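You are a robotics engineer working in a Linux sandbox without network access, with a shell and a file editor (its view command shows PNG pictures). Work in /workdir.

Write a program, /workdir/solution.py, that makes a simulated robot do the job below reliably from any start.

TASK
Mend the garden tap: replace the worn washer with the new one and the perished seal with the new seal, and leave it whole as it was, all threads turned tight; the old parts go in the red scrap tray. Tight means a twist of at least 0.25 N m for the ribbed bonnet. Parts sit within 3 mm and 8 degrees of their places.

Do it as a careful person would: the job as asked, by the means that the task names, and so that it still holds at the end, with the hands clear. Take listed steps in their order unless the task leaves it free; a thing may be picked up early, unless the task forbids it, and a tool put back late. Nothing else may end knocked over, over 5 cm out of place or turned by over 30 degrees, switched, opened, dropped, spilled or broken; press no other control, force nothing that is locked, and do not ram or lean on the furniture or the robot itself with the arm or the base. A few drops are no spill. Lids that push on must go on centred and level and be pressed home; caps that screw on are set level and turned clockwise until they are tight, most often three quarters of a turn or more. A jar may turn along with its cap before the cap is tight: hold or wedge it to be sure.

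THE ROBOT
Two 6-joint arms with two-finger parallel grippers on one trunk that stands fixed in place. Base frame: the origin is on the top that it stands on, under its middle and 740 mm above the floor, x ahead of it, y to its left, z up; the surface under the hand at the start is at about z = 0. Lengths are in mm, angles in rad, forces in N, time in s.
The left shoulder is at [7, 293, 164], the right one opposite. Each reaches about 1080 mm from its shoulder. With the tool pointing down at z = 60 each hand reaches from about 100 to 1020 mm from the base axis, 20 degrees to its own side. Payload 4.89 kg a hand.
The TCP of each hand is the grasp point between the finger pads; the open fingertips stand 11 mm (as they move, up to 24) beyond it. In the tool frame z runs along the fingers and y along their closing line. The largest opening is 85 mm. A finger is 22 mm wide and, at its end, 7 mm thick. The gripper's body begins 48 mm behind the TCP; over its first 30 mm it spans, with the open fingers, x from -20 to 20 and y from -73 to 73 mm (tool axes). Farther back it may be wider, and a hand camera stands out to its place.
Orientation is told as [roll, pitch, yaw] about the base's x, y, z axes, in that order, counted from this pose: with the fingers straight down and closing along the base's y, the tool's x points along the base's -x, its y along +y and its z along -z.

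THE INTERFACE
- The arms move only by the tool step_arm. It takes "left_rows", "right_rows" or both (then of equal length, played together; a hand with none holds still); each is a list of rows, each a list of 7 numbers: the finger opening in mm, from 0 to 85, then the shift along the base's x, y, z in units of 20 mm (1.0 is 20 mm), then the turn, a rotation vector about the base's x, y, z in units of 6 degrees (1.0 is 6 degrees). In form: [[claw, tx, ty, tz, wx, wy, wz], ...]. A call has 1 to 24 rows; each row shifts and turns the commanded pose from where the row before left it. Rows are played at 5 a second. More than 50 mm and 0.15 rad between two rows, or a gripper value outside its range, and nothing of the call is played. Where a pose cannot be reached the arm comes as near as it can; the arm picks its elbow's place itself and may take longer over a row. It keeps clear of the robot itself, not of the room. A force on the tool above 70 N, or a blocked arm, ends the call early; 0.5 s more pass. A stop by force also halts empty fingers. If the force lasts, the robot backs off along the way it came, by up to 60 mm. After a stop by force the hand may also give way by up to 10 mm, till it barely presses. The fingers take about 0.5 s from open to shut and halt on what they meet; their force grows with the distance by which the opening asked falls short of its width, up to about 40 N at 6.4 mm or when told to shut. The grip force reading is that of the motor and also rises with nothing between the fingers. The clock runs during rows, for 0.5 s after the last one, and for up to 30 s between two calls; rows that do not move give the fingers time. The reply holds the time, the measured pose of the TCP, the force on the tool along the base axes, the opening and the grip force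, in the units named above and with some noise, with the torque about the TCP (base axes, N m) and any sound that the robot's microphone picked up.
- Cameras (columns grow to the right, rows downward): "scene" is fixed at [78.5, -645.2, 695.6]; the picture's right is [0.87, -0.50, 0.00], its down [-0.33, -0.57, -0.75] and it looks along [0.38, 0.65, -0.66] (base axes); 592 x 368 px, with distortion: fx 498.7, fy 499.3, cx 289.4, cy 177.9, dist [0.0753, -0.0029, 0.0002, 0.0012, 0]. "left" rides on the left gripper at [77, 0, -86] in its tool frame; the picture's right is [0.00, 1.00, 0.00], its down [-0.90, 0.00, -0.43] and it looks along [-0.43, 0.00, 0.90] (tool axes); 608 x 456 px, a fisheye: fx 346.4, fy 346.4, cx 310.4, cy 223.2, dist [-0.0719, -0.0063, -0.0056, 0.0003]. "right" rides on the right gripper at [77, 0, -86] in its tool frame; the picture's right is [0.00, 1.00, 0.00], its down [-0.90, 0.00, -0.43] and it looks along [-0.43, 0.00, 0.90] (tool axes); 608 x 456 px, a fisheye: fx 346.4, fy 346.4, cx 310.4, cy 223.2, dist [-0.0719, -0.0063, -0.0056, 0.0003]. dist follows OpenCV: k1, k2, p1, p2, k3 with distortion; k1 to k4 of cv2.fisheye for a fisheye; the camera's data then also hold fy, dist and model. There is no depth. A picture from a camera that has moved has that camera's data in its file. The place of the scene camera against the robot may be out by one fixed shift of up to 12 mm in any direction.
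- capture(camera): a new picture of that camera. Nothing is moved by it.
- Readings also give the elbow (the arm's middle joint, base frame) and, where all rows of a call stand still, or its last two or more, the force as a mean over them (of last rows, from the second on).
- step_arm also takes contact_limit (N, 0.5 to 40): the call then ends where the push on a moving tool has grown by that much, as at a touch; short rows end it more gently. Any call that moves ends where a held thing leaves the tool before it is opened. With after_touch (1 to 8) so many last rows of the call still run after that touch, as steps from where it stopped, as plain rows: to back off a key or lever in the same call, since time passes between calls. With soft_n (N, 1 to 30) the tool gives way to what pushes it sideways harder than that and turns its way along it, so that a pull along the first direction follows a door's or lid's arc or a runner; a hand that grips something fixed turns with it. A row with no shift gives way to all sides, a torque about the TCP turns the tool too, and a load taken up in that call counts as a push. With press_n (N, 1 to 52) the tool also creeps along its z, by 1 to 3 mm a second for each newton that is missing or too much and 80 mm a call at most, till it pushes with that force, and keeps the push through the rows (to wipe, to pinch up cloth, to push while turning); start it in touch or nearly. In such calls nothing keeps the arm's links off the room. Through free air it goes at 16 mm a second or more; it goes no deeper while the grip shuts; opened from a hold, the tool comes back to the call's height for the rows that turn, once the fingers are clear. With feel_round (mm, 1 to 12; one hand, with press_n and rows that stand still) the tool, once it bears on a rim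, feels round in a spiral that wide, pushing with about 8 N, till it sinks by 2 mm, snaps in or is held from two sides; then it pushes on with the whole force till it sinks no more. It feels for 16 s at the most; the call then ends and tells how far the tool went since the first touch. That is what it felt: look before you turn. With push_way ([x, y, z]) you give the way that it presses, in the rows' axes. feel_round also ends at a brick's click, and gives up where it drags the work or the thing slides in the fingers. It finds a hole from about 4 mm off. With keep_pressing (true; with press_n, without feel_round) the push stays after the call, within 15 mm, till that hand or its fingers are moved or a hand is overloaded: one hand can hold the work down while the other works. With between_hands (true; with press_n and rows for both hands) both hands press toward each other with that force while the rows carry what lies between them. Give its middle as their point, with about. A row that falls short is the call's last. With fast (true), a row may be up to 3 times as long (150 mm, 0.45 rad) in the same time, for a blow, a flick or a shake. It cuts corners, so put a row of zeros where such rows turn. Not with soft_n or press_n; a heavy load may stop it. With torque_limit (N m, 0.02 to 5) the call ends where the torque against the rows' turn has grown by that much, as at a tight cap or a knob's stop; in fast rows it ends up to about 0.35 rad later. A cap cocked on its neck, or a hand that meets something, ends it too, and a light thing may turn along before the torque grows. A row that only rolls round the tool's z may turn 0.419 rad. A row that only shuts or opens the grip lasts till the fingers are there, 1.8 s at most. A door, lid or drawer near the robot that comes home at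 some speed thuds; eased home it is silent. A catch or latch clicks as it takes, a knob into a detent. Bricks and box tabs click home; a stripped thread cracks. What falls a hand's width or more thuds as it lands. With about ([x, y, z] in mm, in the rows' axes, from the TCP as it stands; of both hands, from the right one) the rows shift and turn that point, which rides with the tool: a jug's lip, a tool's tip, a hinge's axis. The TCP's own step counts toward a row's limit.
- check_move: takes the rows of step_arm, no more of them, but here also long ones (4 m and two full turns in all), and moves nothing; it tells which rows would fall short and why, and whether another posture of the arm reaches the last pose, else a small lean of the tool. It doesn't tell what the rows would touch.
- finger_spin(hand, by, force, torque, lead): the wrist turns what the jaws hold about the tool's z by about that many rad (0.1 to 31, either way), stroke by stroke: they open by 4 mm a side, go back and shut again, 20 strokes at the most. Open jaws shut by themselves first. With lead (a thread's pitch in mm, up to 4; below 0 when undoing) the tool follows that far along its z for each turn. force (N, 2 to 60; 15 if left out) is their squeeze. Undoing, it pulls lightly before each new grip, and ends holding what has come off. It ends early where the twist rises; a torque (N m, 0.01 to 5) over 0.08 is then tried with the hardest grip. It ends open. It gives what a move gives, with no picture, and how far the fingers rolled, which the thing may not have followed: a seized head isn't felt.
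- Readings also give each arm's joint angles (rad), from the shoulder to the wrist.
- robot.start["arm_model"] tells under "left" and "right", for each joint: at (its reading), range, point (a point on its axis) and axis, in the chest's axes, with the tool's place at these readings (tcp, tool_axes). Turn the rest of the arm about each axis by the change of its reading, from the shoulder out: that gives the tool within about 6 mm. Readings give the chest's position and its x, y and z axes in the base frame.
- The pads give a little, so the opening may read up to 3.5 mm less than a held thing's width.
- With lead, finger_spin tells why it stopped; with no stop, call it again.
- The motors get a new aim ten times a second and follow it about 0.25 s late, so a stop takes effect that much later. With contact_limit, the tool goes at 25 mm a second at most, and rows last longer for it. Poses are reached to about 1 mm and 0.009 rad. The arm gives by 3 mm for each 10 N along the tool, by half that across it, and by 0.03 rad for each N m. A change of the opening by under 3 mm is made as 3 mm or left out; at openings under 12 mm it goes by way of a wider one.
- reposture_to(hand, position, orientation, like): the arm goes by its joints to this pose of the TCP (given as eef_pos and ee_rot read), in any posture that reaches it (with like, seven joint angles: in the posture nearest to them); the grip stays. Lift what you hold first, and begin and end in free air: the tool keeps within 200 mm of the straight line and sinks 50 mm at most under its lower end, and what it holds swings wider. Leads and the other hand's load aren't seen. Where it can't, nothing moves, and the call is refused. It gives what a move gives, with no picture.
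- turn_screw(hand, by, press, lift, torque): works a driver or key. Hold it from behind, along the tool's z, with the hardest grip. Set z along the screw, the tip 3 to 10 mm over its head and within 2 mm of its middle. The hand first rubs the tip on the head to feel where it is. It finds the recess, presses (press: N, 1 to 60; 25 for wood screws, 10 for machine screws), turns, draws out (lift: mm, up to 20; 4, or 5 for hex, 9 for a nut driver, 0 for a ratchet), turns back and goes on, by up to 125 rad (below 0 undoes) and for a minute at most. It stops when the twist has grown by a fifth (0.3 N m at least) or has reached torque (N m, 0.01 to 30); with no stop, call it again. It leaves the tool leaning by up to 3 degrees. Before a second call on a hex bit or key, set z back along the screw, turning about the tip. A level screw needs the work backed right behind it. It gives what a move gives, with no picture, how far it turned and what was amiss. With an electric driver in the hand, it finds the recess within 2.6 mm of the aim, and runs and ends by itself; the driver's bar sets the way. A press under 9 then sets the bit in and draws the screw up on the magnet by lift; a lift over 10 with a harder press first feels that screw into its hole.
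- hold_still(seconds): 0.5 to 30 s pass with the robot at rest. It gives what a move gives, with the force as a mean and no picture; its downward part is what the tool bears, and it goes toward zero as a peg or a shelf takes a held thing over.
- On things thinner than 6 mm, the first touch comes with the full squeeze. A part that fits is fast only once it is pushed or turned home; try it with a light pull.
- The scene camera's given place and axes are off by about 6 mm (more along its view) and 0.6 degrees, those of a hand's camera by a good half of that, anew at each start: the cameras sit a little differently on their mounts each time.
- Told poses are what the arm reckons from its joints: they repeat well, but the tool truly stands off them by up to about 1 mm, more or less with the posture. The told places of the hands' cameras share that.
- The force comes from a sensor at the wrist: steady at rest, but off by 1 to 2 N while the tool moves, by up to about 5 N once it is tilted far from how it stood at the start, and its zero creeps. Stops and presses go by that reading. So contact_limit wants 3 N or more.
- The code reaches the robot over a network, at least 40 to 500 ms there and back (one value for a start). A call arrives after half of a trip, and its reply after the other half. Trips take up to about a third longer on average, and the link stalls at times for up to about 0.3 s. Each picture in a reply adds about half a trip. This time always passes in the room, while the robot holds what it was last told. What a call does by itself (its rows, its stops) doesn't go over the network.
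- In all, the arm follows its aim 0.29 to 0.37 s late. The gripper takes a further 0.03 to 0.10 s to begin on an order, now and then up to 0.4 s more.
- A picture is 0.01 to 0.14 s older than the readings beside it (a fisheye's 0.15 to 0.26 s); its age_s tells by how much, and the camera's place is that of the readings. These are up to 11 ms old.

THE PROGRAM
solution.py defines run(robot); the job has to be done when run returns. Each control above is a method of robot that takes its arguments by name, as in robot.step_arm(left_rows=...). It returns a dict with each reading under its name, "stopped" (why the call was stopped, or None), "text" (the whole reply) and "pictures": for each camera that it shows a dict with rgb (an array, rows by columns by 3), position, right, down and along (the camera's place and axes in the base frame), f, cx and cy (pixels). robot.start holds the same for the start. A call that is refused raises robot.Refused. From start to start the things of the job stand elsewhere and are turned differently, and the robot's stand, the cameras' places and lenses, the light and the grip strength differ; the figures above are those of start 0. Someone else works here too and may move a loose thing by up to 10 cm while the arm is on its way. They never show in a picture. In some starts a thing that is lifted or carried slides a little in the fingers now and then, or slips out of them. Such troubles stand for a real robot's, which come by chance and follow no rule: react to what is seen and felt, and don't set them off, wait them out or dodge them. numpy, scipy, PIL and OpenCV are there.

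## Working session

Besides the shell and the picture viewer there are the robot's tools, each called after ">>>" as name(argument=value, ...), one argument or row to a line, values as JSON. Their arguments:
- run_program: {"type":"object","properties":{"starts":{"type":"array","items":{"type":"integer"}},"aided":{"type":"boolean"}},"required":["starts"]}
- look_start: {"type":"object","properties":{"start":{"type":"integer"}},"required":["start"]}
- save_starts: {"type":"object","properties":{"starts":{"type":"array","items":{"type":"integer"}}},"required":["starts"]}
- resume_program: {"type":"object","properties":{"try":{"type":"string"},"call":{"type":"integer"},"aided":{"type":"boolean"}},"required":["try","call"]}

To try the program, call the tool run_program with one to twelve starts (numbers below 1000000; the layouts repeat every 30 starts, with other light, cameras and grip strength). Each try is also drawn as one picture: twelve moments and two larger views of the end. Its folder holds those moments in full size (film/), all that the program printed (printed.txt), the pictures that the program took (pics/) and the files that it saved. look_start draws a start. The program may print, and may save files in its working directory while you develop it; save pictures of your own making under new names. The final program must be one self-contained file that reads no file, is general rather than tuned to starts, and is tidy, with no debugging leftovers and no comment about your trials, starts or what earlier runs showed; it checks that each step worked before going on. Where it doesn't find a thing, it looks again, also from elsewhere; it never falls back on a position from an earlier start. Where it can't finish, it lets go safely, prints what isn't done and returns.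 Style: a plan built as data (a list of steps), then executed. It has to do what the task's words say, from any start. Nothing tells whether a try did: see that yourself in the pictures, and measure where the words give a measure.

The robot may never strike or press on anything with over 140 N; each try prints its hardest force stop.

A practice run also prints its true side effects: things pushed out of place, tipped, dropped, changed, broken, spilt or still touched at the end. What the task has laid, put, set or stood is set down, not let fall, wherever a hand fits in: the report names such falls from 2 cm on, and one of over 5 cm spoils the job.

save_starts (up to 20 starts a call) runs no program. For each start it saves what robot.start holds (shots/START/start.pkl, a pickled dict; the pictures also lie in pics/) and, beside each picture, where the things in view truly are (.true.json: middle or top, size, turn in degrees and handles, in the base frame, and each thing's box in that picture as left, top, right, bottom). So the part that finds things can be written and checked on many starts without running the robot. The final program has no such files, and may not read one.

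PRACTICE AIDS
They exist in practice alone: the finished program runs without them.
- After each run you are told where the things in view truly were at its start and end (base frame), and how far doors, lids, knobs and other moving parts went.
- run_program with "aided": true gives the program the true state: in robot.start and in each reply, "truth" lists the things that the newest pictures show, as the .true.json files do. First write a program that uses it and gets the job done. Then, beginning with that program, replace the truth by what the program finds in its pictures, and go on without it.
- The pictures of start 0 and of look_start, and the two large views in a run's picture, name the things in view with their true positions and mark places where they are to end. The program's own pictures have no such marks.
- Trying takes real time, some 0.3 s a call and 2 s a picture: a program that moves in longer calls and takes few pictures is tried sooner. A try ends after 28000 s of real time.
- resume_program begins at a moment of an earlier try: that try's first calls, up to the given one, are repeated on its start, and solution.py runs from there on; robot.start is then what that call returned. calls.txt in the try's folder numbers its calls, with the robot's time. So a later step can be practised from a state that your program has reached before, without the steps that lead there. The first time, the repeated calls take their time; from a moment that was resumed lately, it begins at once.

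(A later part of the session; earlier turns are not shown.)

View /workdir/v/a.png

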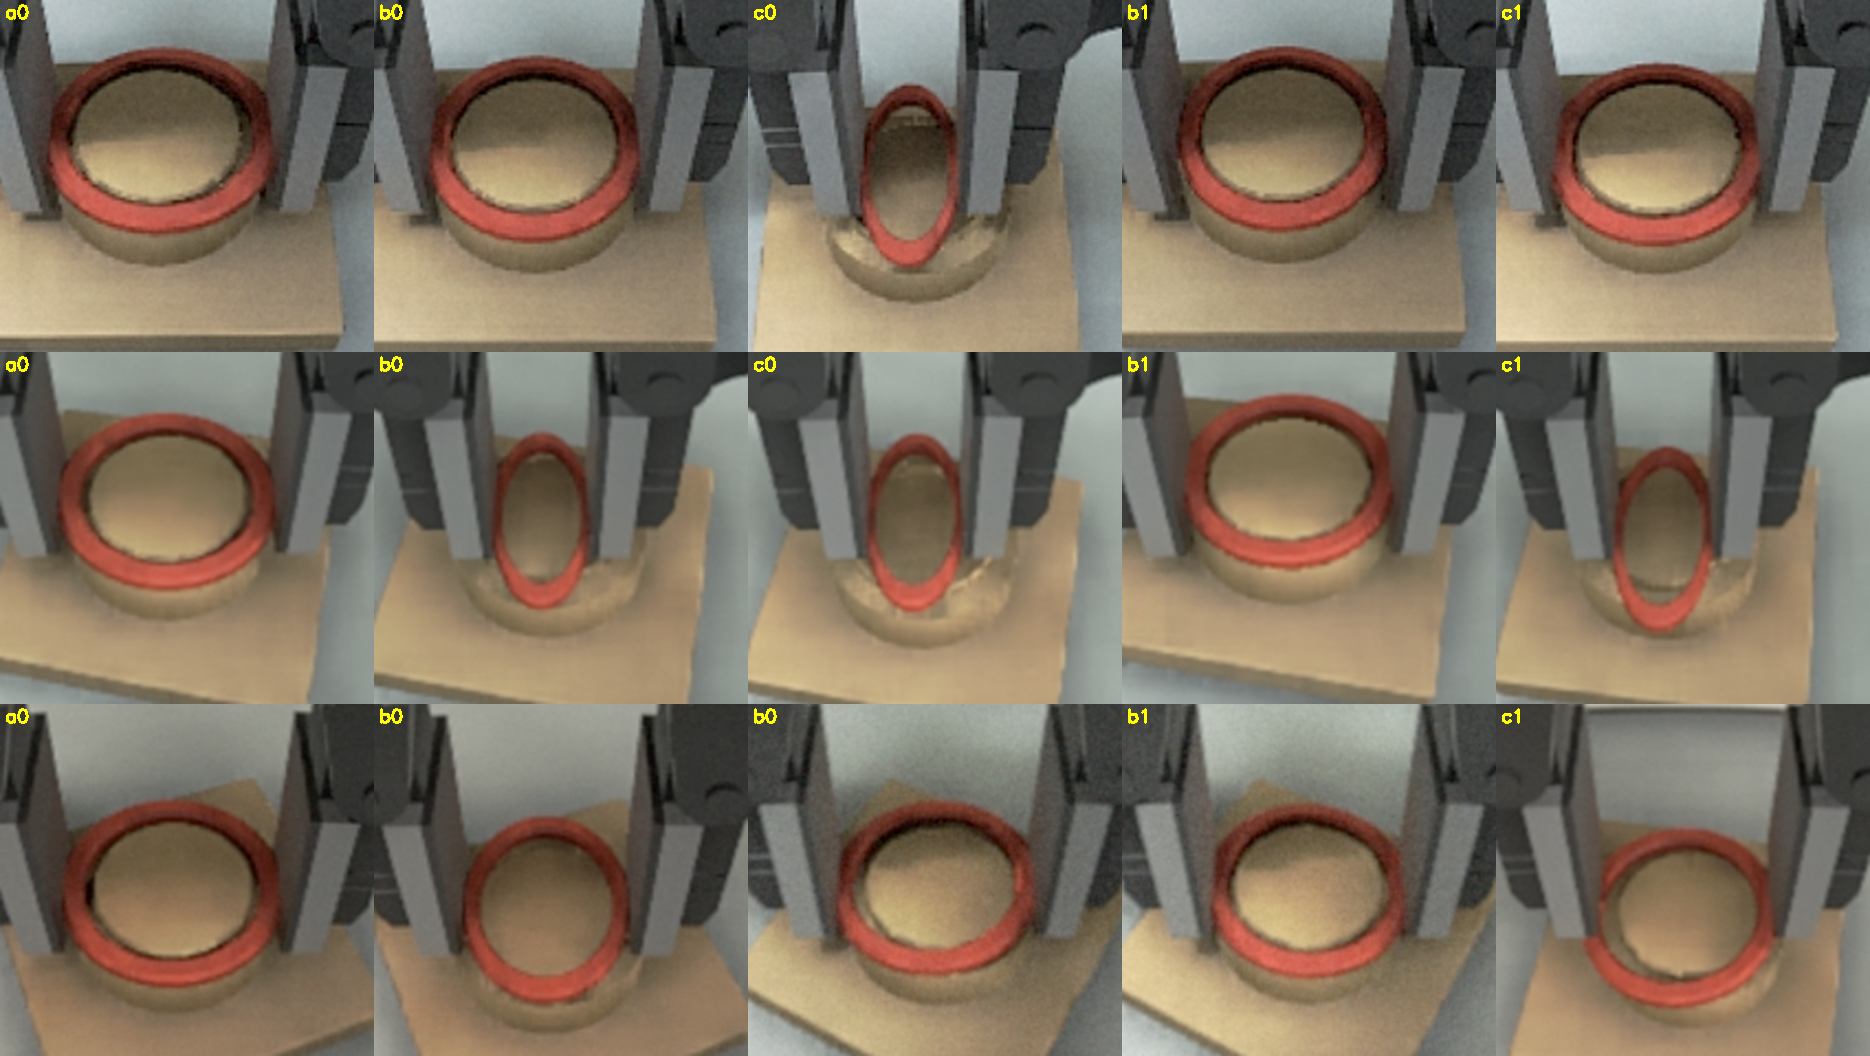

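```bash
cd /workdir && ls && ls dev runs && cat dev/base.py && cat dev/e8.py
```

```text
dev
pics
runs
shots
solution.py
start0
v
dev:
base.py
crop.py
e1.py
e2.py
e3.py
e4.py
e5.py
e6.py
e7.py
e8.py
mont.py

runs:
003_start0
004_start0
005_start0
006_start0
007_start0
008_start0
009_start0
010_start0
011_start0
012_start1
012_start12
012_start14
012_start18
012_start22
012_start4
import numpy as np, cv2, pickle, os, time
from scipy.spatial.transform import Rotation as Rot
np.set_printoptions(suppress=True,precision=3,linewidth=200)
R0=np.diag([-1.,1.,-1.])
def rpy(r,p,y): return Rot.from_euler('xyz',[r,p,y])
class Arm:
    def __init__(s,robot,side):
        s.r=robot; s.side=side; s.upd(robot.start); s.claw=85 if s.width>80 else 0
        s.cp=s.pos.copy(); s.cr=s.rot
    def upd(s,d):
        s.last=d; s.pos=np.array(d[s.side+'_eef_pos']); s.rot=Rot.from_euler('xyz',d[s.side+'_ee_rot'])
        s.width=d[s.side+'_width']; s.force=np.array(d[s.side+'_wrist_force']); s.torque=np.array(d[s.side+'_torque'])
    def log(s,tag=''):
        d=s.last
        print(tag,s.side,'t',d['time'],'pos',s.pos,'rot',d[s.side+'_ee_rot'],'F',s.force,'T',s.torque,'w',s.width,'gf',d[s.side+'_finger_force'],'stop',d['stopped'])
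        ex=[l for l in d['text'].split('\n') if not l.startswith(('left_','right_','time','chest')) and 'allow a turn' not in l]
        if ex: print('     ',ex)
    def rows(s,rows,tag='',**k):
        d=s.r.step_arm(**{s.side+'_rows':[[float(x) for x in r] for r in rows]},**k); s.upd(d); s.log(tag); return d
    def go(s,p=None,rot=None,claw=None,step=30,astep=0.13,tag='go',extra=0,**k):
        if claw is not None: s.claw=claw
        p=s.cp if p is None else np.array(p,float); rot=s.cr if rot is None else rot
        dp=p-s.cp; dr=(rot*s.cr.inv()).as_rotvec()
        n=max(1,int(np.ceil(max(np.linalg.norm(dp)/step,np.linalg.norm(dr)/astep))))
        rows=[[s.claw,*(dp/n/20),*(dr/n/np.radians(6))]]*n+[[s.claw,0,0,0,0,0,0]]*extra
        while rows:
            d=s.rows(rows[:24],tag,**k); rows=rows[24:]
            if d['stopped']: 
                s.sync(); return d
        s.cp=p; s.cr=rot
        return d
    def sync(s): s.cp=s.pos.copy(); s.cr=s.rot
    def grip(s,w,n=3,tag='grip'):
        s.claw=w; return s.rows([[w,0,0,0,0,0,0]]*n,tag)
    def shot(s,name,cam=None):
        cam=cam or s.side
        d=s.r.capture(camera=cam); p=d['pictures'][cam]
        pickle.dump({'pic':p,'truth':d.get('truth'),'pos':s.pos,'rot':s.rot.as_matrix(),'width':s.width},open(name+'.pkl','wb'))
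        cv2.imwrite(name+'.png',p['rgb'][...,::-1]); return p
def truth(d): return {t['name']:t for t in d.get('truth',[])}
def tr(robot,names=None,cam='scene'):
    T=truth(robot.capture(camera=cam))
    print('   TRUTH',[(n,t.get('centre'),t.get('yaw'),t.get('tilt'),t.get('foot_top_z')) for n,t in T.items() if (names is None or any(k in n for k in names))]); return T
def spin(A,**k):
    d=A.r.finger_spin(hand=A.side,**k); A.upd(d); A.log('spin'); A.sync(); print({k:v for k,v in d.items() if not k.startswith(('left','right','chest','text','truth','pictures'))}); return d
def roll(A,ang,dz=0,step=0.4,tag='roll',extra=0,**k):
    n=int(np.ceil(abs(ang)/step)); 
    if dz: n=int(np.ceil(abs(ang)/min(step,0.14))) if k.pop('slow',False) else n
    rows=[[A.claw,0,0,dz/n/20,0,0,ang/n/np.radians(6)]]*n+[[A.claw,0,0,0,0,0,0]]*extra
    while rows:
        d=A.rows(rows[:24],tag,**k); rows=rows[24:]
        if d['stopped']: A.sync(); return d
    A.cp=A.cp+[0,0,dz]; A.cr=rpy(0,0,ang)*A.cr
    return d
def fine(A,p,n=3):
    p=np.array(p,float); A.go(p)
    for i in range(n):
        e=p-A.pos
        if np.abs(e[:2]).max()<0.25: break
        A.go(A.cp+[e[0],e[1],0],tag='fine')
def down(A,z,step=2,lim=3,tag='down'):
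    A.go([A.cp[0],A.cp[1],z],step=step,contact_limit=lim,tag=tag)
def up(A,z,step=20,**k): A.go([A.cp[0],A.cp[1],z],step=step,**k)
def side(A,name):
    A.go([230,-50,200],rpy(0,-0.8,0),claw=85); A.go([240,-50,120]); A.shot(name); A.go([230,-50,200])
def run(robot):
    t0=time.time()
    T=truth(robot.start); c=np.array(T['new seal']['centre']); 
    par={431:(38,33),355:(38,30),387:(34,33),305:(34,0),357:(39,0),381:(33,31)}[int(c[0])]
    print('PAR',par)
    A=Arm(robot,'right'); Z=rpy(0,0,0); A.claw=50
    A.go([c[0],c[1],330],step=45)
    for k in range(2):
        A.go([c[0],c[1],60],claw=50,step=45); A.go([c[0],c[1],par[0]])
        A.grip(40,2); A.grip(par[1],3); A.shot(f'a{k}'); tr(robot,['new seal'],'right')
        up(A,par[0]+6,3 if k==0 else 6); A.shot(f'b{k}'); tr(robot,['new seal','bobb'],'right')
        up(A,par[0]+16,3 if k==0 else 10); A.shot(f'c{k}'); tr(robot,['new seal','bobb'],'right')
        A.grip(par[1],15); T=tr(robot,['new seal','bobb'],'right')
        if A.width>36: 
            down(A,par[0]-3); A.grip(50)
        A.grip(50); up(A,70); T=tr(robot,['new seal'],'right'); c=T['new seal']['centre']
        if T['new seal']['tilt']>5: break
    print('real',time.time()-t0)
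```

View /workdir/start0/pics/000_scene.png

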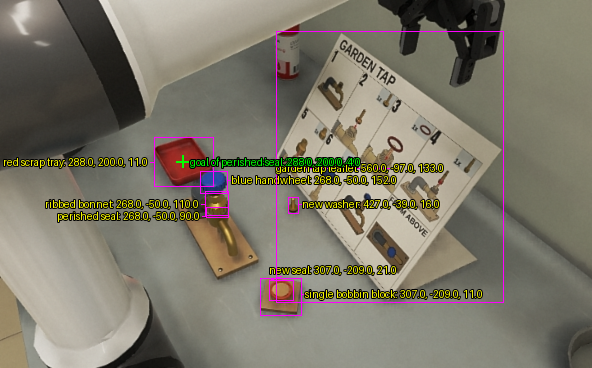

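```bash
cd /workdir && ls runs/003_start0 runs/008_start0 runs/011_start0 runs/012_start18 v; cat dev/mont.py dev/crop.py; cat shots/0/pics/000_scene.true.json | head -150
```

```text
runs/003_start0:
a0.pkl
a0.png
a1.pkl
a1.png
a2.pkl
a2.png
a3.pkl
a3.png
a4.pkl
a4.png
calls.txt
film
film.png
leaf0.pkl
leaf0.png
leaf1.pkl
leaf1.png
leaf2.pkl
leaf2.png
leaf3.pkl
leaf3.png
leaf4.pkl
leaf4.png
pics
printed.txt
s0.pkl
s0.png
s1.pkl
s1.png
s2.pkl
s2.png
solution.py
w0.pkl
w0.png

runs/008_start0:
calls.txt
d0.pkl
d0.png
d1.pkl
d1.png
d2.pkl
d2.png
d3.pkl
d3.png
d4.pkl
d4.png
d5.pkl
d5.png
d6.pkl
d6.png
d7.pkl
d7.png
d8.pkl
d8.png
d9.pkl
d9.png
e1.pkl
e1.png
e2.pkl
e2.png
e3.pkl
e3.png
e33.pkl
e33.png
e36.pkl
e36.png
e40.pkl
e40.png
film
film.png
g0.pkl
g0.png
g1.pkl
g1.png
g2.pkl
g2.png
g3.pkl
g3.png
i0.pkl
i0.png
i1.pkl
i1.png
i2.pkl
i2.png
i3.pkl
i3.png
i4.pkl
i4.png
i5.pkl
i5.png
pics
printed.txt
solution.py

runs/011_start0:
calls.txt
e36.pkl
e36.png
film
film.png
i36.pkl
i36.png
j0.pkl
j0.png
j1.pkl
j1.png
j2.pkl
j2.png
j3.pkl
j3.png
j4.pkl
j4.png
j5.pkl
j5.png
j6.pkl
j6.png
pics
printed.txt
solution.py
u0.pkl
u0.png
u1.pkl
u1.png
u2.pkl
u2.png
u3.pkl
u3.png
u4.pkl
u4.png
u5.pkl
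u5.png

runs/012_start18:
a0.pkl
a0.png
a1.pkl
a1.png
b0.pkl
b0.png
b1.pkl
b1.png
c0.pkl
c0.png
c1.pkl
c1.png
calls.txt
film
film.png
pics
printed.txt
solution.py

v:
a.png
b.png
m0.png
m1.png
m2.png
import sys,cv2,numpy as np
# usage: mont.py out cols scale rot files...
out,cols,sc,rot=sys.argv[1],int(sys.argv[2]),float(sys.argv[3]),int(sys.argv[4])
ims=[]
for f in sys.argv[5:]:
    im=cv2.imread(f)
    if im is None: print('missing',f); continue
    if rot: im=im[::-1,::-1].copy()
    im=cv2.resize(im,None,fx=sc,fy=sc,interpolation=cv2.INTER_CUBIC if sc>1 else cv2.INTER_AREA)
    cv2.putText(im,f.split('/')[-1][:-4],(5,18),0,0.6,(0,255,255),2); ims.append(im)
H=max(i.shape[0] for i in ims);W=max(i.shape[1] for i in ims)
ims=[cv2.copyMakeBorder(i,0,H-i.shape[0],0,W-i.shape[1],0) for i in ims]
while len(ims)%cols: ims.append(np.zeros_like(ims[0]))
cv2.imwrite(out,np.vstack([np.hstack(ims[i:i+cols]) for i in range(0,len(ims),cols)]))
import sys,cv2,numpy as np
# crop.py out cols scale x0 y0 x1 y1 files (coords in the 180-turned picture)
out,cols,sc=sys.argv[1],int(sys.argv[2]),float(sys.argv[3]); x0,y0,x1,y1=map(int,sys.argv[4:8]); ims=[]
for f in sys.argv[8:]:
    im=cv2.imread(f)
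    if im is None: print('missing',f); continue
    im=im[::-1,::-1][y0:y1,x0:x1].copy()
    im=(255*(im/255.)**0.7).astype(np.uint8)
    im=cv2.resize(im,None,fx=sc,fy=sc,interpolation=cv2.INTER_CUBIC)
    cv2.putText(im,f.split('/')[-1][:-4],(5,18),0,0.6,(0,255,255),2); ims.append(im)
while len(ims)%cols: ims.append(np.zeros_like(ims[0]))
cv2.imwrite(out,np.vstack([np.hstack(ims[i:i+cols]) for i in range(0,len(ims),cols)]))
{"time_s": 0.0, "things": [{"name": "new washer", "centre": [427.0, -39.0, 16.0], "size": [19.0, 19.0, 32.0], "yaw": 81.0, "tilt": 0, "foot_top_z": [0.0, 33.0], "box": [288, 197, 298, 213]}, {"name": "new seal", "centre": [307.0, -209.0, 21.0], "size": [37.0, 37.0, 4.0], "yaw": -127.0, "tilt": 0, "foot_top_z": [19.0, 23.0], "box": [269, 280, 293, 300]}, {"name": "ribbed bonnet", "centre": [268.0, -50.0, 110.0], "size": [38.0, 38.0, 37.0], "yaw": -90.0, "tilt": 0, "foot_top_z": [92.0, 129.0], "box": [205, 191, 228, 215]}, {"name": "blue handwheel", "centre": [268.0, -50.0, 152.0], "size": [41.0, 41.0, 22.0], "yaw": -90.0, "tilt": 0, "foot_top_z": [140.0, 163.0], "box": [200, 171, 227, 193]}, {"name": "perished seal", "centre": [268.0, -50.0, 90.0], "size": [37.0, 37.0, 4.0], "yaw": -90.0, "tilt": 0, "foot_top_z": [88.0, 92.0], "box": [206, 207, 228, 217]}, {"name": "tap scrap", "top": [288.0, 200.0, 4.0], "size": [124.0, 84.0], "yaw": -90.0}, {"name": "garden tap leaflet", "centre": [560.0, -97.0, 133.0], "size": [420.0, 193.0, 265.0], "yaw": -92.0, "tilt": 0, "foot_top_z": [0.0, 265.0], "box": [276, 31, 503, 302]}, {"name": "red scrap tray", "centre": [288.0, 200.0, 11.0], "size": [130.0, 90.0, 22.0], "yaw": -90.0, "tilt": 0, "foot_top_z": [0.0, 22.0], "box": [154, 137, 213, 186]}, {"name": "single bobbin block", "centre": [307.0, -209.0, 11.0], "size":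 [60.0, 60.0, 22.0], "yaw": -127.0, "tilt": 0, "foot_top_z": [0.0, 22.0], "box": [260, 278, 301, 315]}]}
```

```bash
cd /workdir && python3 dev/mont.py v/a.png 2 1.3 1 runs/003_start0/leaf1.png runs/003_start0/leaf2.png runs/003_start0/s1.png runs/003_start0/a1.png; python3 dev/mont.py v/b.png 3 1 1 runs/008_start0/d[0-8].png
```

```text
(no output)
```

View /workdir/v/a.png

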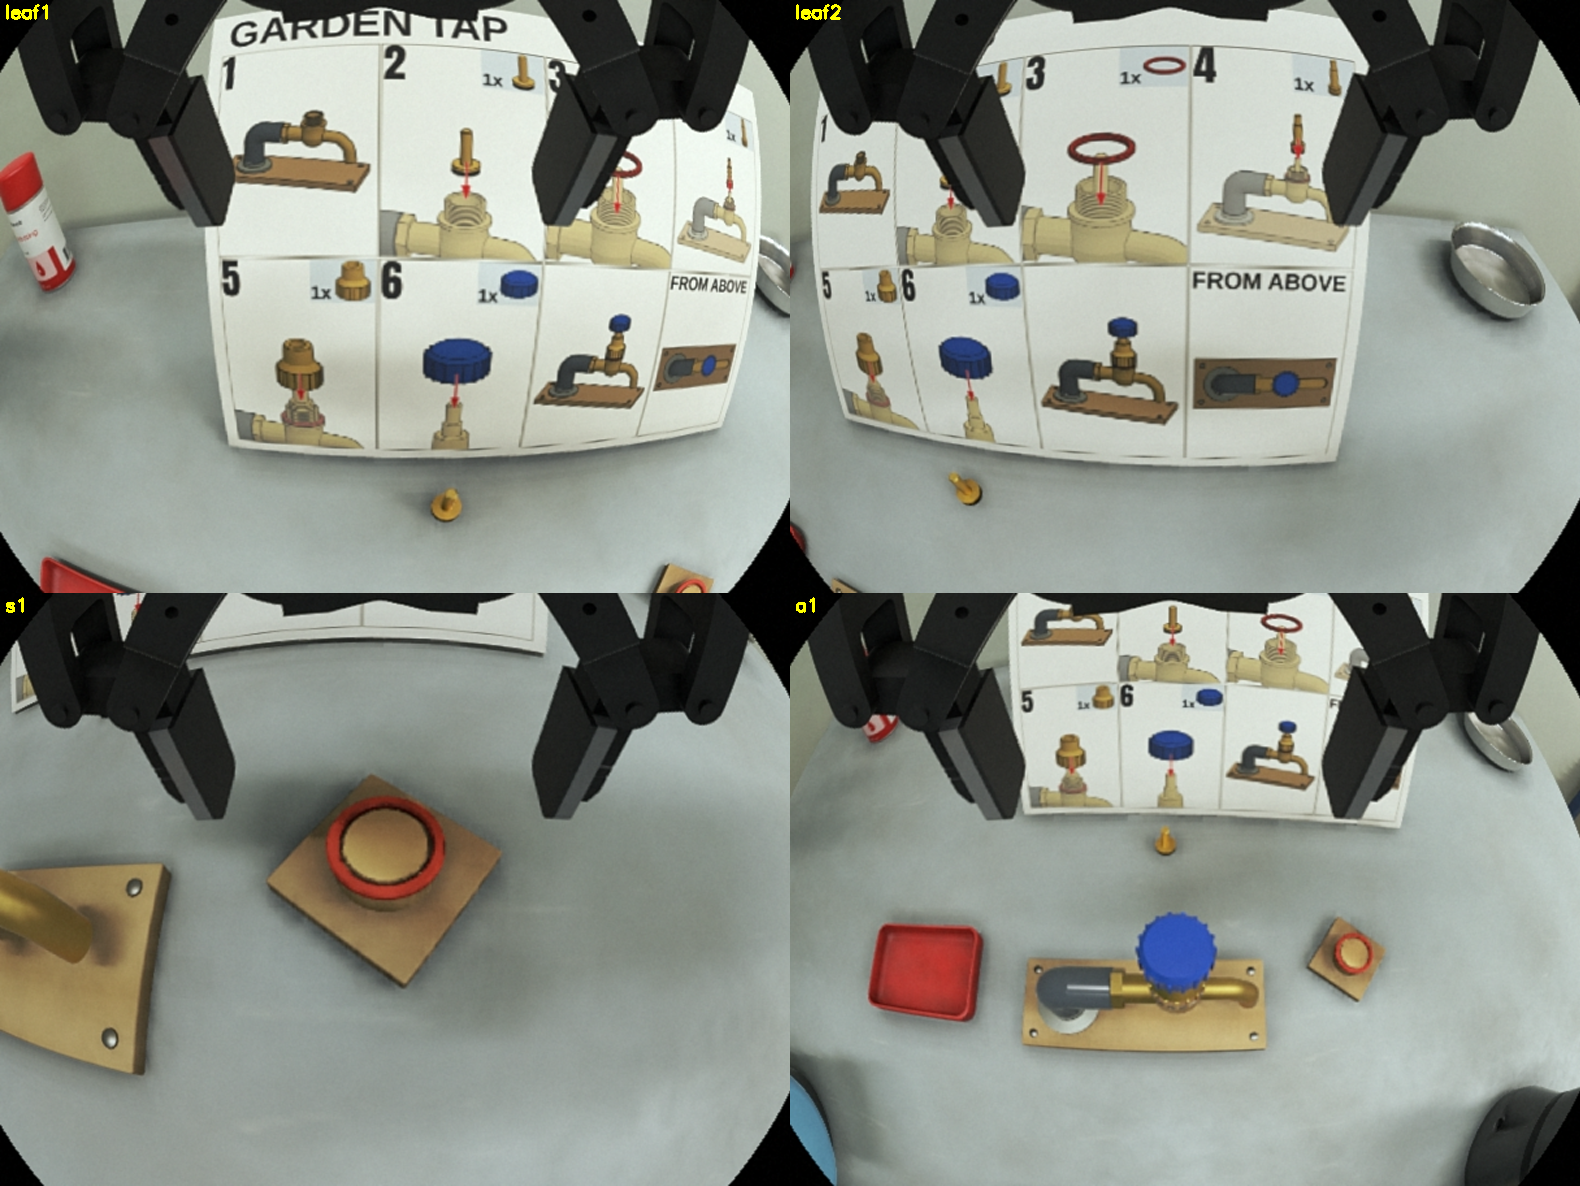

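View /workdir/v/b.png

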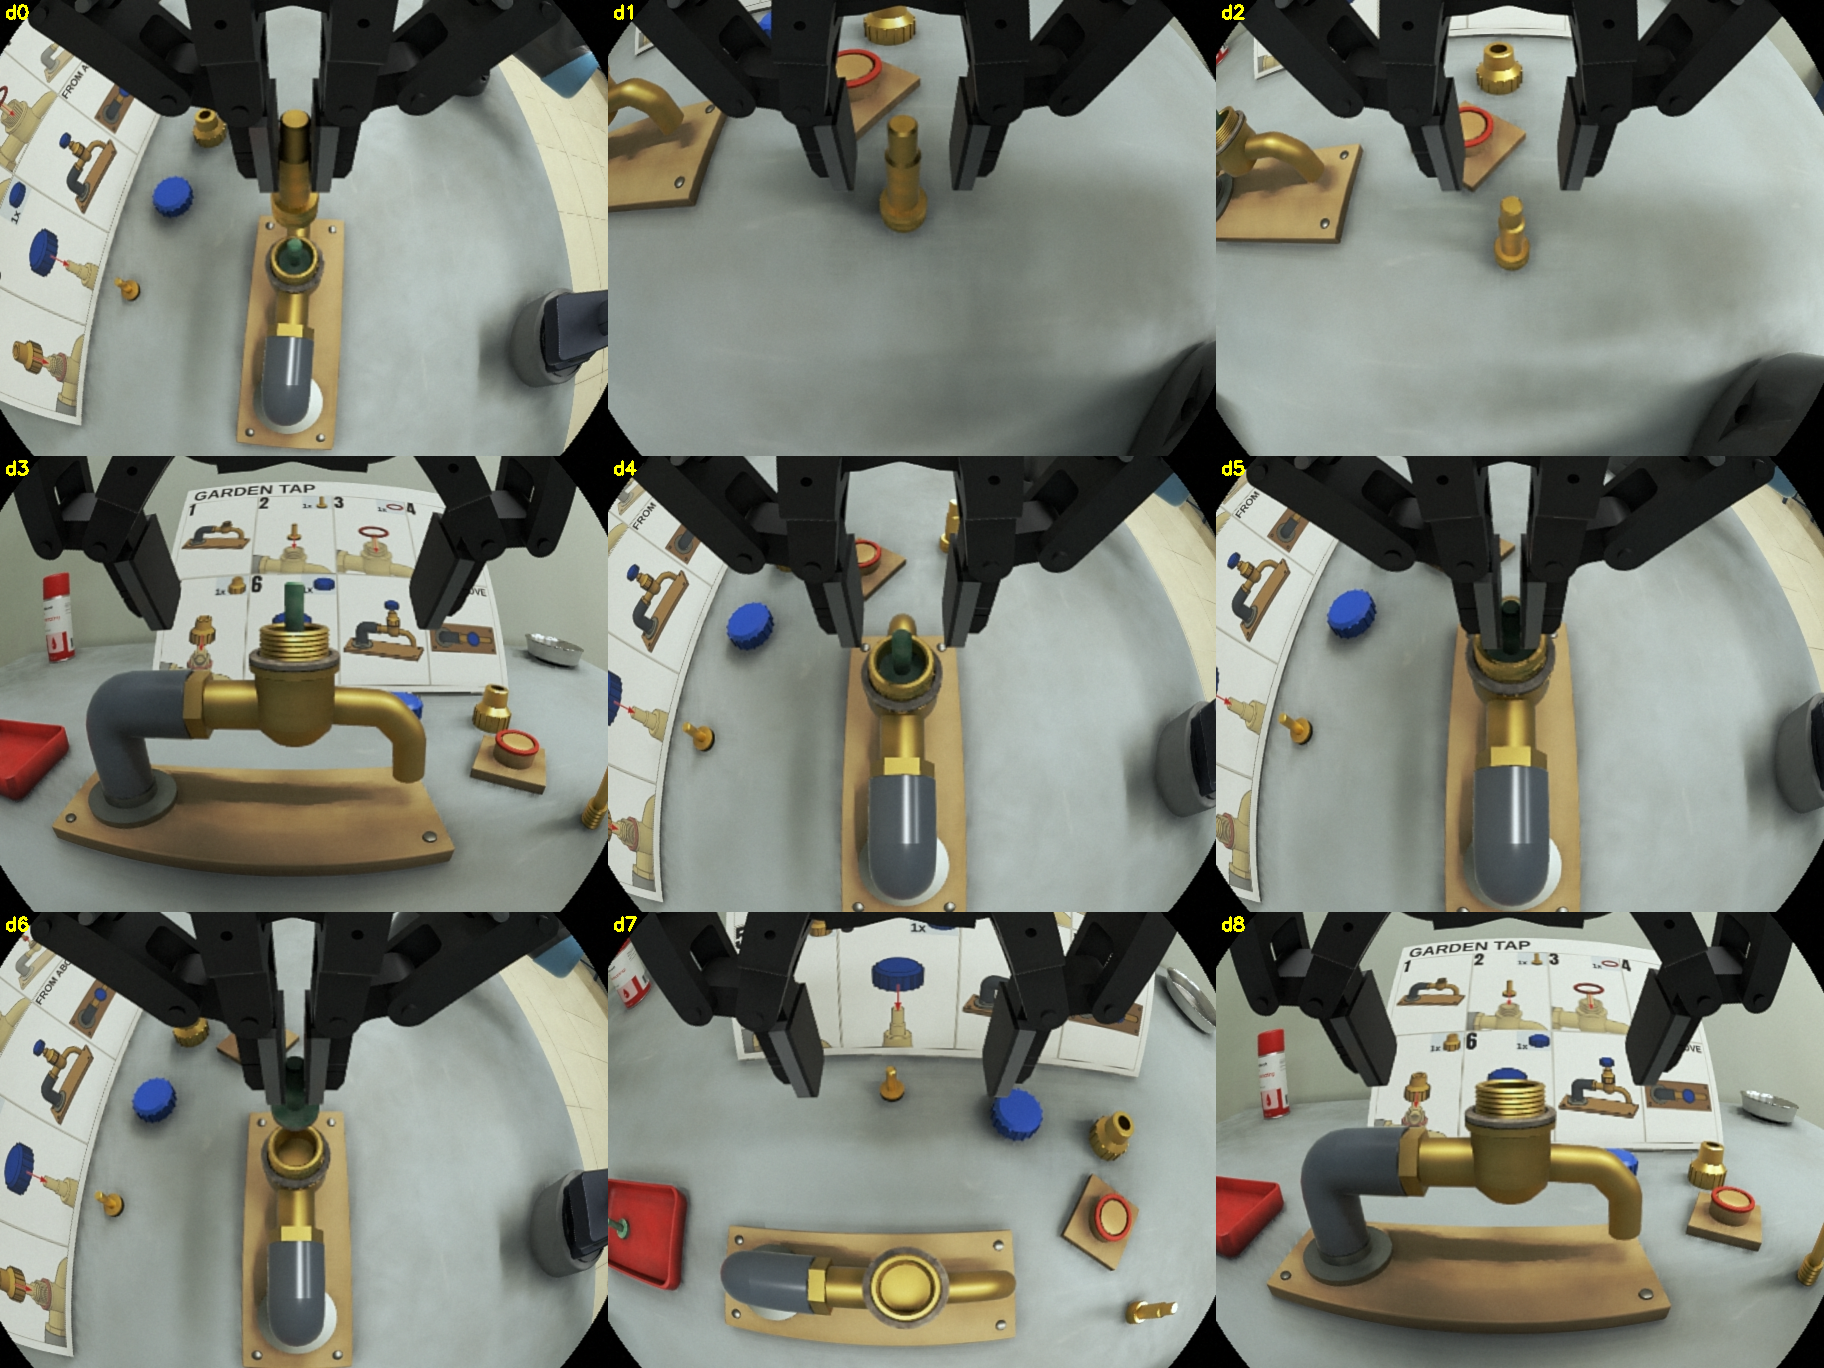

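```bash
cd /workdir && for s in 14 18; do echo == $s; grep -v "^      \[" runs/012_start$s/printed.txt | cut -c1-210 | head -40; done; python3 dev/crop.py v/a.png 6 1.5 200 80 400 280 runs/012_start14/{a0,b0,c0,a1,b1,c1}.png runs/012_start18/{a0,b0,c0,a1,b1,c1}.png runs/012_start1/{a0,b0,c0,a1,b1,c1}.png runs/012_start4/{a0,b0,c0,a1,b1,c1}.png
```

```text
== 14
PAR (34, 0)
go right t 1.9 pos [ 305.2 -137.3  330.4] rot [0.0, -0.003, 0.0] F [ 0.1 -0.3  0.2] T [0.05 0.04 0.01] w 50.4 gf 0.1 stop None
go right t 3.9 pos [ 305.  -138.2   60.1] rot [0.0, 0.002, 0.0] F [ 0.1 -0.2  0.2] T [ 0.03  0.   -0.01] w 50.4 gf 0.1 stop None
go right t 4.8 pos [ 305.2 -138.4   34.6] rot [0.0, 0.0, 0.0] F [0.  0.  0.1] T [-0.01  0.01  0.02] w 50.4 gf 0.0 stop None
grip right t 6.2 pos [ 305.2 -138.4   34.7] rot [0.0, 0.0, 0.0] F [0.  0.3 0. ] T [-0.05  0.    0.01] w 40.5 gf 0.0 stop None
grip right t 7.7 pos [ 305.2 -138.4   34.7] rot [0.0, 0.0, 0.0] F [-0.1 -0.2  0.3] T [ 0.03 -0.02  0.02] w 36.5 gf 41.8 stop None
   TRUTH [('new seal', [305.0, -138.0, 21.0], -90.0, 1, [19.0, 23.0])]
go right t 9.2 pos [ 305.2 -138.1   39.7] rot [0.0, 0.0, 0.0] F [ 0.2  0.1 -1. ] T [ 0.    0.04 -0.01] w 34.4 gf 41.2 stop None
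   TRUTH [('new seal', [305.0, -138.0, 23.0], -90.0, 0, [22.0, 25.0]), ('single bobbin block', [305.0, -138.0, 13.0], -90.0, 0, [2.0, 24.0])]
go right t 11.1 pos [ 305.4 -137.8   50.4] rot [0.0, 0.0, 0.0] F [-0.1  0.  -0.7] T [ 0.01 -0.02  0.  ] w 16.7 gf 41.8 stop None
   TRUTH [('new seal', [305.0, -138.0, 27.0], -90.0, 1, [25.0, 29.0]), ('single bobbin block', [306.0, -139.0, 11.0], -90.0, 0, [0.0, 22.0])]
grip right t 15.1 pos [ 305.4 -137.8   50.3] rot [0.0, 0.0, 0.0] F [-0.4 -0.1 -0.7] T [ 0.03 -0.04  0.  ] w 16.7 gf 41.6 stop None
   TRUTH [('new seal', [305.0, -138.0, 27.0], -90.0, 1, [25.0, 29.0]), ('single bobbin block', [306.0, -139.0, 11.0], -90.0, 0, [0.0, 22.0])]
grip right t 17.0 pos [ 305.4 -137.8   50.3] rot [0.0, 0.0, 0.0] F [-0.5  0.1 -0.2] T [ 0.   -0.06 -0.01] w 50.0 gf 0.0 stop None
go right t 18.0 pos [ 305.1 -138.    70.8] rot [0.0, -0.002, 0.0] F [ 0.2  0.  -0.1] T [ 0.01  0.03 -0.01] w 50.0 gf 0.0 stop None
   TRUTH [('new seal', [305.0, -138.0, 21.0], -90.0, 0, [19.0, 23.0])]
go right t 19.1 pos [ 305.  -138.2   59.7] rot [0.0, 0.0, 0.0] F [ 0.8 -0.1  0.4] T [-0.01  0.1   0.01] w 50.0 gf 0.1 stop None
go right t 20.0 pos [ 305.5 -138.    34.1] rot [0.0, 0.0, 0.0] F [ 0.1 -0.2  0.1] T [0.02 0.   0.02] w 50.0 gf 0.1 stop None
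grip right t 21.3 pos [ 305.5 -138.    34. ] rot [0.0, 0.0, 0.0] F [ 0.2 -0.4  0.1] T [0.06 0.03 0.02] w 40.1 gf 0.0 stop None
grip right t 22.9 pos [ 305.4 -138.    34. ] rot [0.0, 0.0, 0.0] F [-0.2 -0.1  0.5] T [-0.03 -0.03  0.02] w 36.5 gf 42.0 stop None
   TRUTH [('new seal', [305.0, -138.0, 21.0], -90.0, 1, [19.0, 23.0])]
go right t 24.2 pos [ 305.3 -137.9   40.1] rot [0.0, 0.0, 0.0] F [ 0.1  0.  -0.5] T [0.   0.04 0.01] w 34.4 gf 41.1 stop None
   TRUTH [('new seal', [306.0, -138.0, 25.0], -90.0, 0, [23.0, 26.0]), ('single bobbin block', [306.0, -138.0, 15.0], -90.0, 0, [4.0, 26.0])]
go right t 25.5 pos [ 305.2 -137.9   50. ] rot [0.0, 0.0, 0.0] F [ 0.1 -0.1 -0.4] T [ 0.02  0.   -0.01] w 34.4 gf 41.6 stop None
   TRUTH [('new seal', [306.0, -138.0, 31.0], -91.0, 1, [29.0, 33.0]), ('single bobbin block', [306.0, -138.0, 19.0], -90.0, 0, [8.0, 30.0])]
grip right t 29.5 pos [ 305.3 -137.9   50.1] rot [0.0, 0.0, 0.0] F [ 0.1  0.3 -0.3] T [-0.03  0.02 -0.01] w 16.7 gf 42.3 stop None
   TRUTH [('new seal', [304.0, -138.0, 31.0], -90.0, 10, [25.0, 36.0]), ('single bobbin block', [307.0, -139.0, 11.0], -90.0, 0, [0.0, 22.0])]
grip right t 31.3 pos [ 305.3 -137.9   50.1] rot [0.0, 0.0, 0.0] F [ 0.2  0.  -0.3] T [ 0.    0.03 -0.02] w 49.6 gf 0.1 stop None
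go right t 32.2 pos [ 305.1 -137.9   70.1] rot [0.0, 0.0, 0.0] F [-0.4  0.1  0.1] T [-0.01 -0.07  0.01] w 49.6 gf 0.1 stop None
   TRUTH [('new seal', [305.0, -139.0, 21.0], -90.0, 0, [19.0, 23.0])]
real 145.70006561279297
== 18
PAR (39, 0)
go right t 1.6 pos [ 357. -189.  330.] rot [0.0, -0.002, 0.001] F [ 0.2  0.2 -0.1] T [-0.01  0.01  0.  ] w 50.4 gf 0.1 stop None
go right t 3.6 pos [ 356.  -189.4   60.2] rot [-0.002, 0.004, 0.0] F [ 0.2 -0.4  0.1] T [0.06 0.01 0.  ] w 50.4 gf 0.1 stop None
go right t 4.7 pos [ 356.9 -189.1   39.4] rot [0.0, 0.002, 0.0] F [-0.2  0.8  1.8] T [-0.12 -0.04  0.  ] w 50.4 gf 0.0 stop None
grip right t 6.1 pos [ 356.7 -189.    39.1] rot [0.0, 0.002, 0.0] F [0.1 0.8 1.6] T [-0.12  0.01  0.01] w 40.4 gf 0.0 stop None
grip right t 7.8 pos [ 356.8 -189.    39.2] rot [0.0, 0.002, 0.0] F [-0.1  0.8  1.5] T [-0.12 -0.04  0.01] w 38.0 gf 29.4 stop None
   TRUTH [('new seal', [357.0, -189.0, 21.0], -102.0, 1, [19.0, 24.0])]
go right t 9.4 pos [ 357.  -189.1   45.4] rot [-0.002, 0.0, 0.0] F [-3.3 -0.8 14.6] T [-0.05 -0.07  0.  ] w 17.2 gf 30.1 stop stopped in row 2 (right hand): the force on the tool passed its limit at 70 N (the r
   TRUTH [('new seal', [356.0, -189.0, 23.0], -95.0, 0, [22.0, 25.0]), ('single bobbin block', [357.0, -190.0, 11.0], -102.0, 0, [0.0, 22.0])]
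go right t 11.6 pos [ 356.7 -189.1   50.2] rot [0.0, 0.002, 0.0] F [-0.5  0.7 -1. ] T [-0.11 -0.08 -0.02] w 17.2 gf 30.3 stop None
   TRUTH [('new seal', [355.0, -189.0, 28.0], -93.0, 0, [27.0, 30.0]), ('single bobbin block', [357.0, -190.0, 11.0], -102.0, 0, [0.0, 22.0])]
grip right t 15.9 pos [ 356.7 -189.1   50.2] rot [0.0, 0.002, 0.0] F [-0.3  0.8 -0.7] T [-0.12 -0.06 -0.02] w 17.2 gf 29.9 stop None
   TRUTH [('new seal', [355.0, -189.0, 28.0], -93.0, 0, [27.0, 30.0]), ('single bobbin block', [357.0, -190.0, 11.0], -102.0, 0, [0.0, 22.0])]
grip right t 17.8 pos [ 356.7 -189.1   50.2] rot [0.0, 0.002, 0.0] F [-0.4  0.6 -1.1] T [-0.1  -0.09 -0.02] w 50.0 gf 0.0 stop None
go right t 18.9 pos [ 356.8 -189.    65.5] rot [0.0, 0.0, 0.0] F [-0.2  0.4 -0.8] T [-0.08 -0.05  0.  ] w 50.4 gf 0.0 stop None
   TRUTH [('new seal', [356.0, -190.0, 21.0], -92.0, 0, [19.0, 23.0])]
go right t 20.2 pos [ 355.2 -190.3   55.3] rot [0.0, 0.002, 0.0] F [-0.5  0.4  0.1] T [-0.07 -0.09  0.01] w 50.0 gf 0.2 stop None
go right t 21.3 pos [ 355.6 -190.2   34.8] rot [0.0, 0.002, 0.0] F [0.2 0.3 0.5] T [-0.02  0.01 -0.01] w 50.0 gf 0.0 stop None
grip right t 22.7 pos [ 355.5 -190.3   34.7] rot [0.0, 0.002, 0.0] F [0.3 0.2 0. ] T [-0.03  0.02 -0.01] w 40.0 gf 0.0 stop None
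grip right t 24.4 pos [ 355.5 -190.3   34.8] rot [0.0, 0.002, 0.0] F [-0.1  0.1  0.9] T [-0.02 -0.03  0.  ] w 36.8 gf 30.0 stop None
   TRUTH [('new seal', [356.0, -190.0, 21.0], -92.0, 1, [19.0, 23.0])]
go right t 26.0 pos [ 356.  -189.8   40.4] rot [0.0, 0.0, 0.0] F [-0.1  0.2 -1.4] T [-0.04 -0.06  0.01] w 36.0 gf 29.9 stop None
   TRUTH [('new seal', [358.0, -190.0, 24.0], -104.0, 0, [22.0, 26.0]), ('single bobbin block', [358.0, -190.0, 14.0], -101.0, 0, [3.0, 25.0])]
go right t 27.5 pos [ 355.2 -190.2   50.5] rot [0.0, 0.002, 0.0] F [-0.8 -0.7 -0.8] T [ 0.09 -0.12 -0.02] w 17.6 gf 29.3 stop None
   TRUTH [('new seal', [351.0, -190.0, 28.0], -98.0, 1, [26.0, 31.0]), ('single bobbin block', [358.0, -190.0, 11.0], -98.0, 0, [0.0, 22.0])]
grip right t 32.0 pos [ 355.5 -190.2   50.7] rot [0.0, 0.002, 0.0] F [-1.1 -0.7 -0.5] T [ 0.1  -0.17 -0.03] w 17.6 gf 29.7 stop None
   TRUTH [('new seal', [351.0, -190.0, 28.0], -97.0, 1, [26.0, 31.0]), ('single bobbin block', [358.0, -190.0, 11.0], -98.0, 0, [0.0, 22.0])]
grip right t 33.9 pos [ 355.5 -190.2   50.7] rot [0.0, 0.002, 0.0] F [-1.3 -0.5 -0.6] T [ 0.07 -0.19 -0.02] w 50.4 gf 0.1 stop None
go right t 35.0 pos [ 355.8 -189.9   65.7] rot [0.0, 0.0, 0.0] F [ 0.  -0.4 -0.2] T [0.03 0.   0.  ] w 50.4 gf 0.1 stop None
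   TRUTH [('new seal', [347.0, -189.0, 19.0], -96.0, 30, [8.0, 30.0])]
real 154.46293258666992
```

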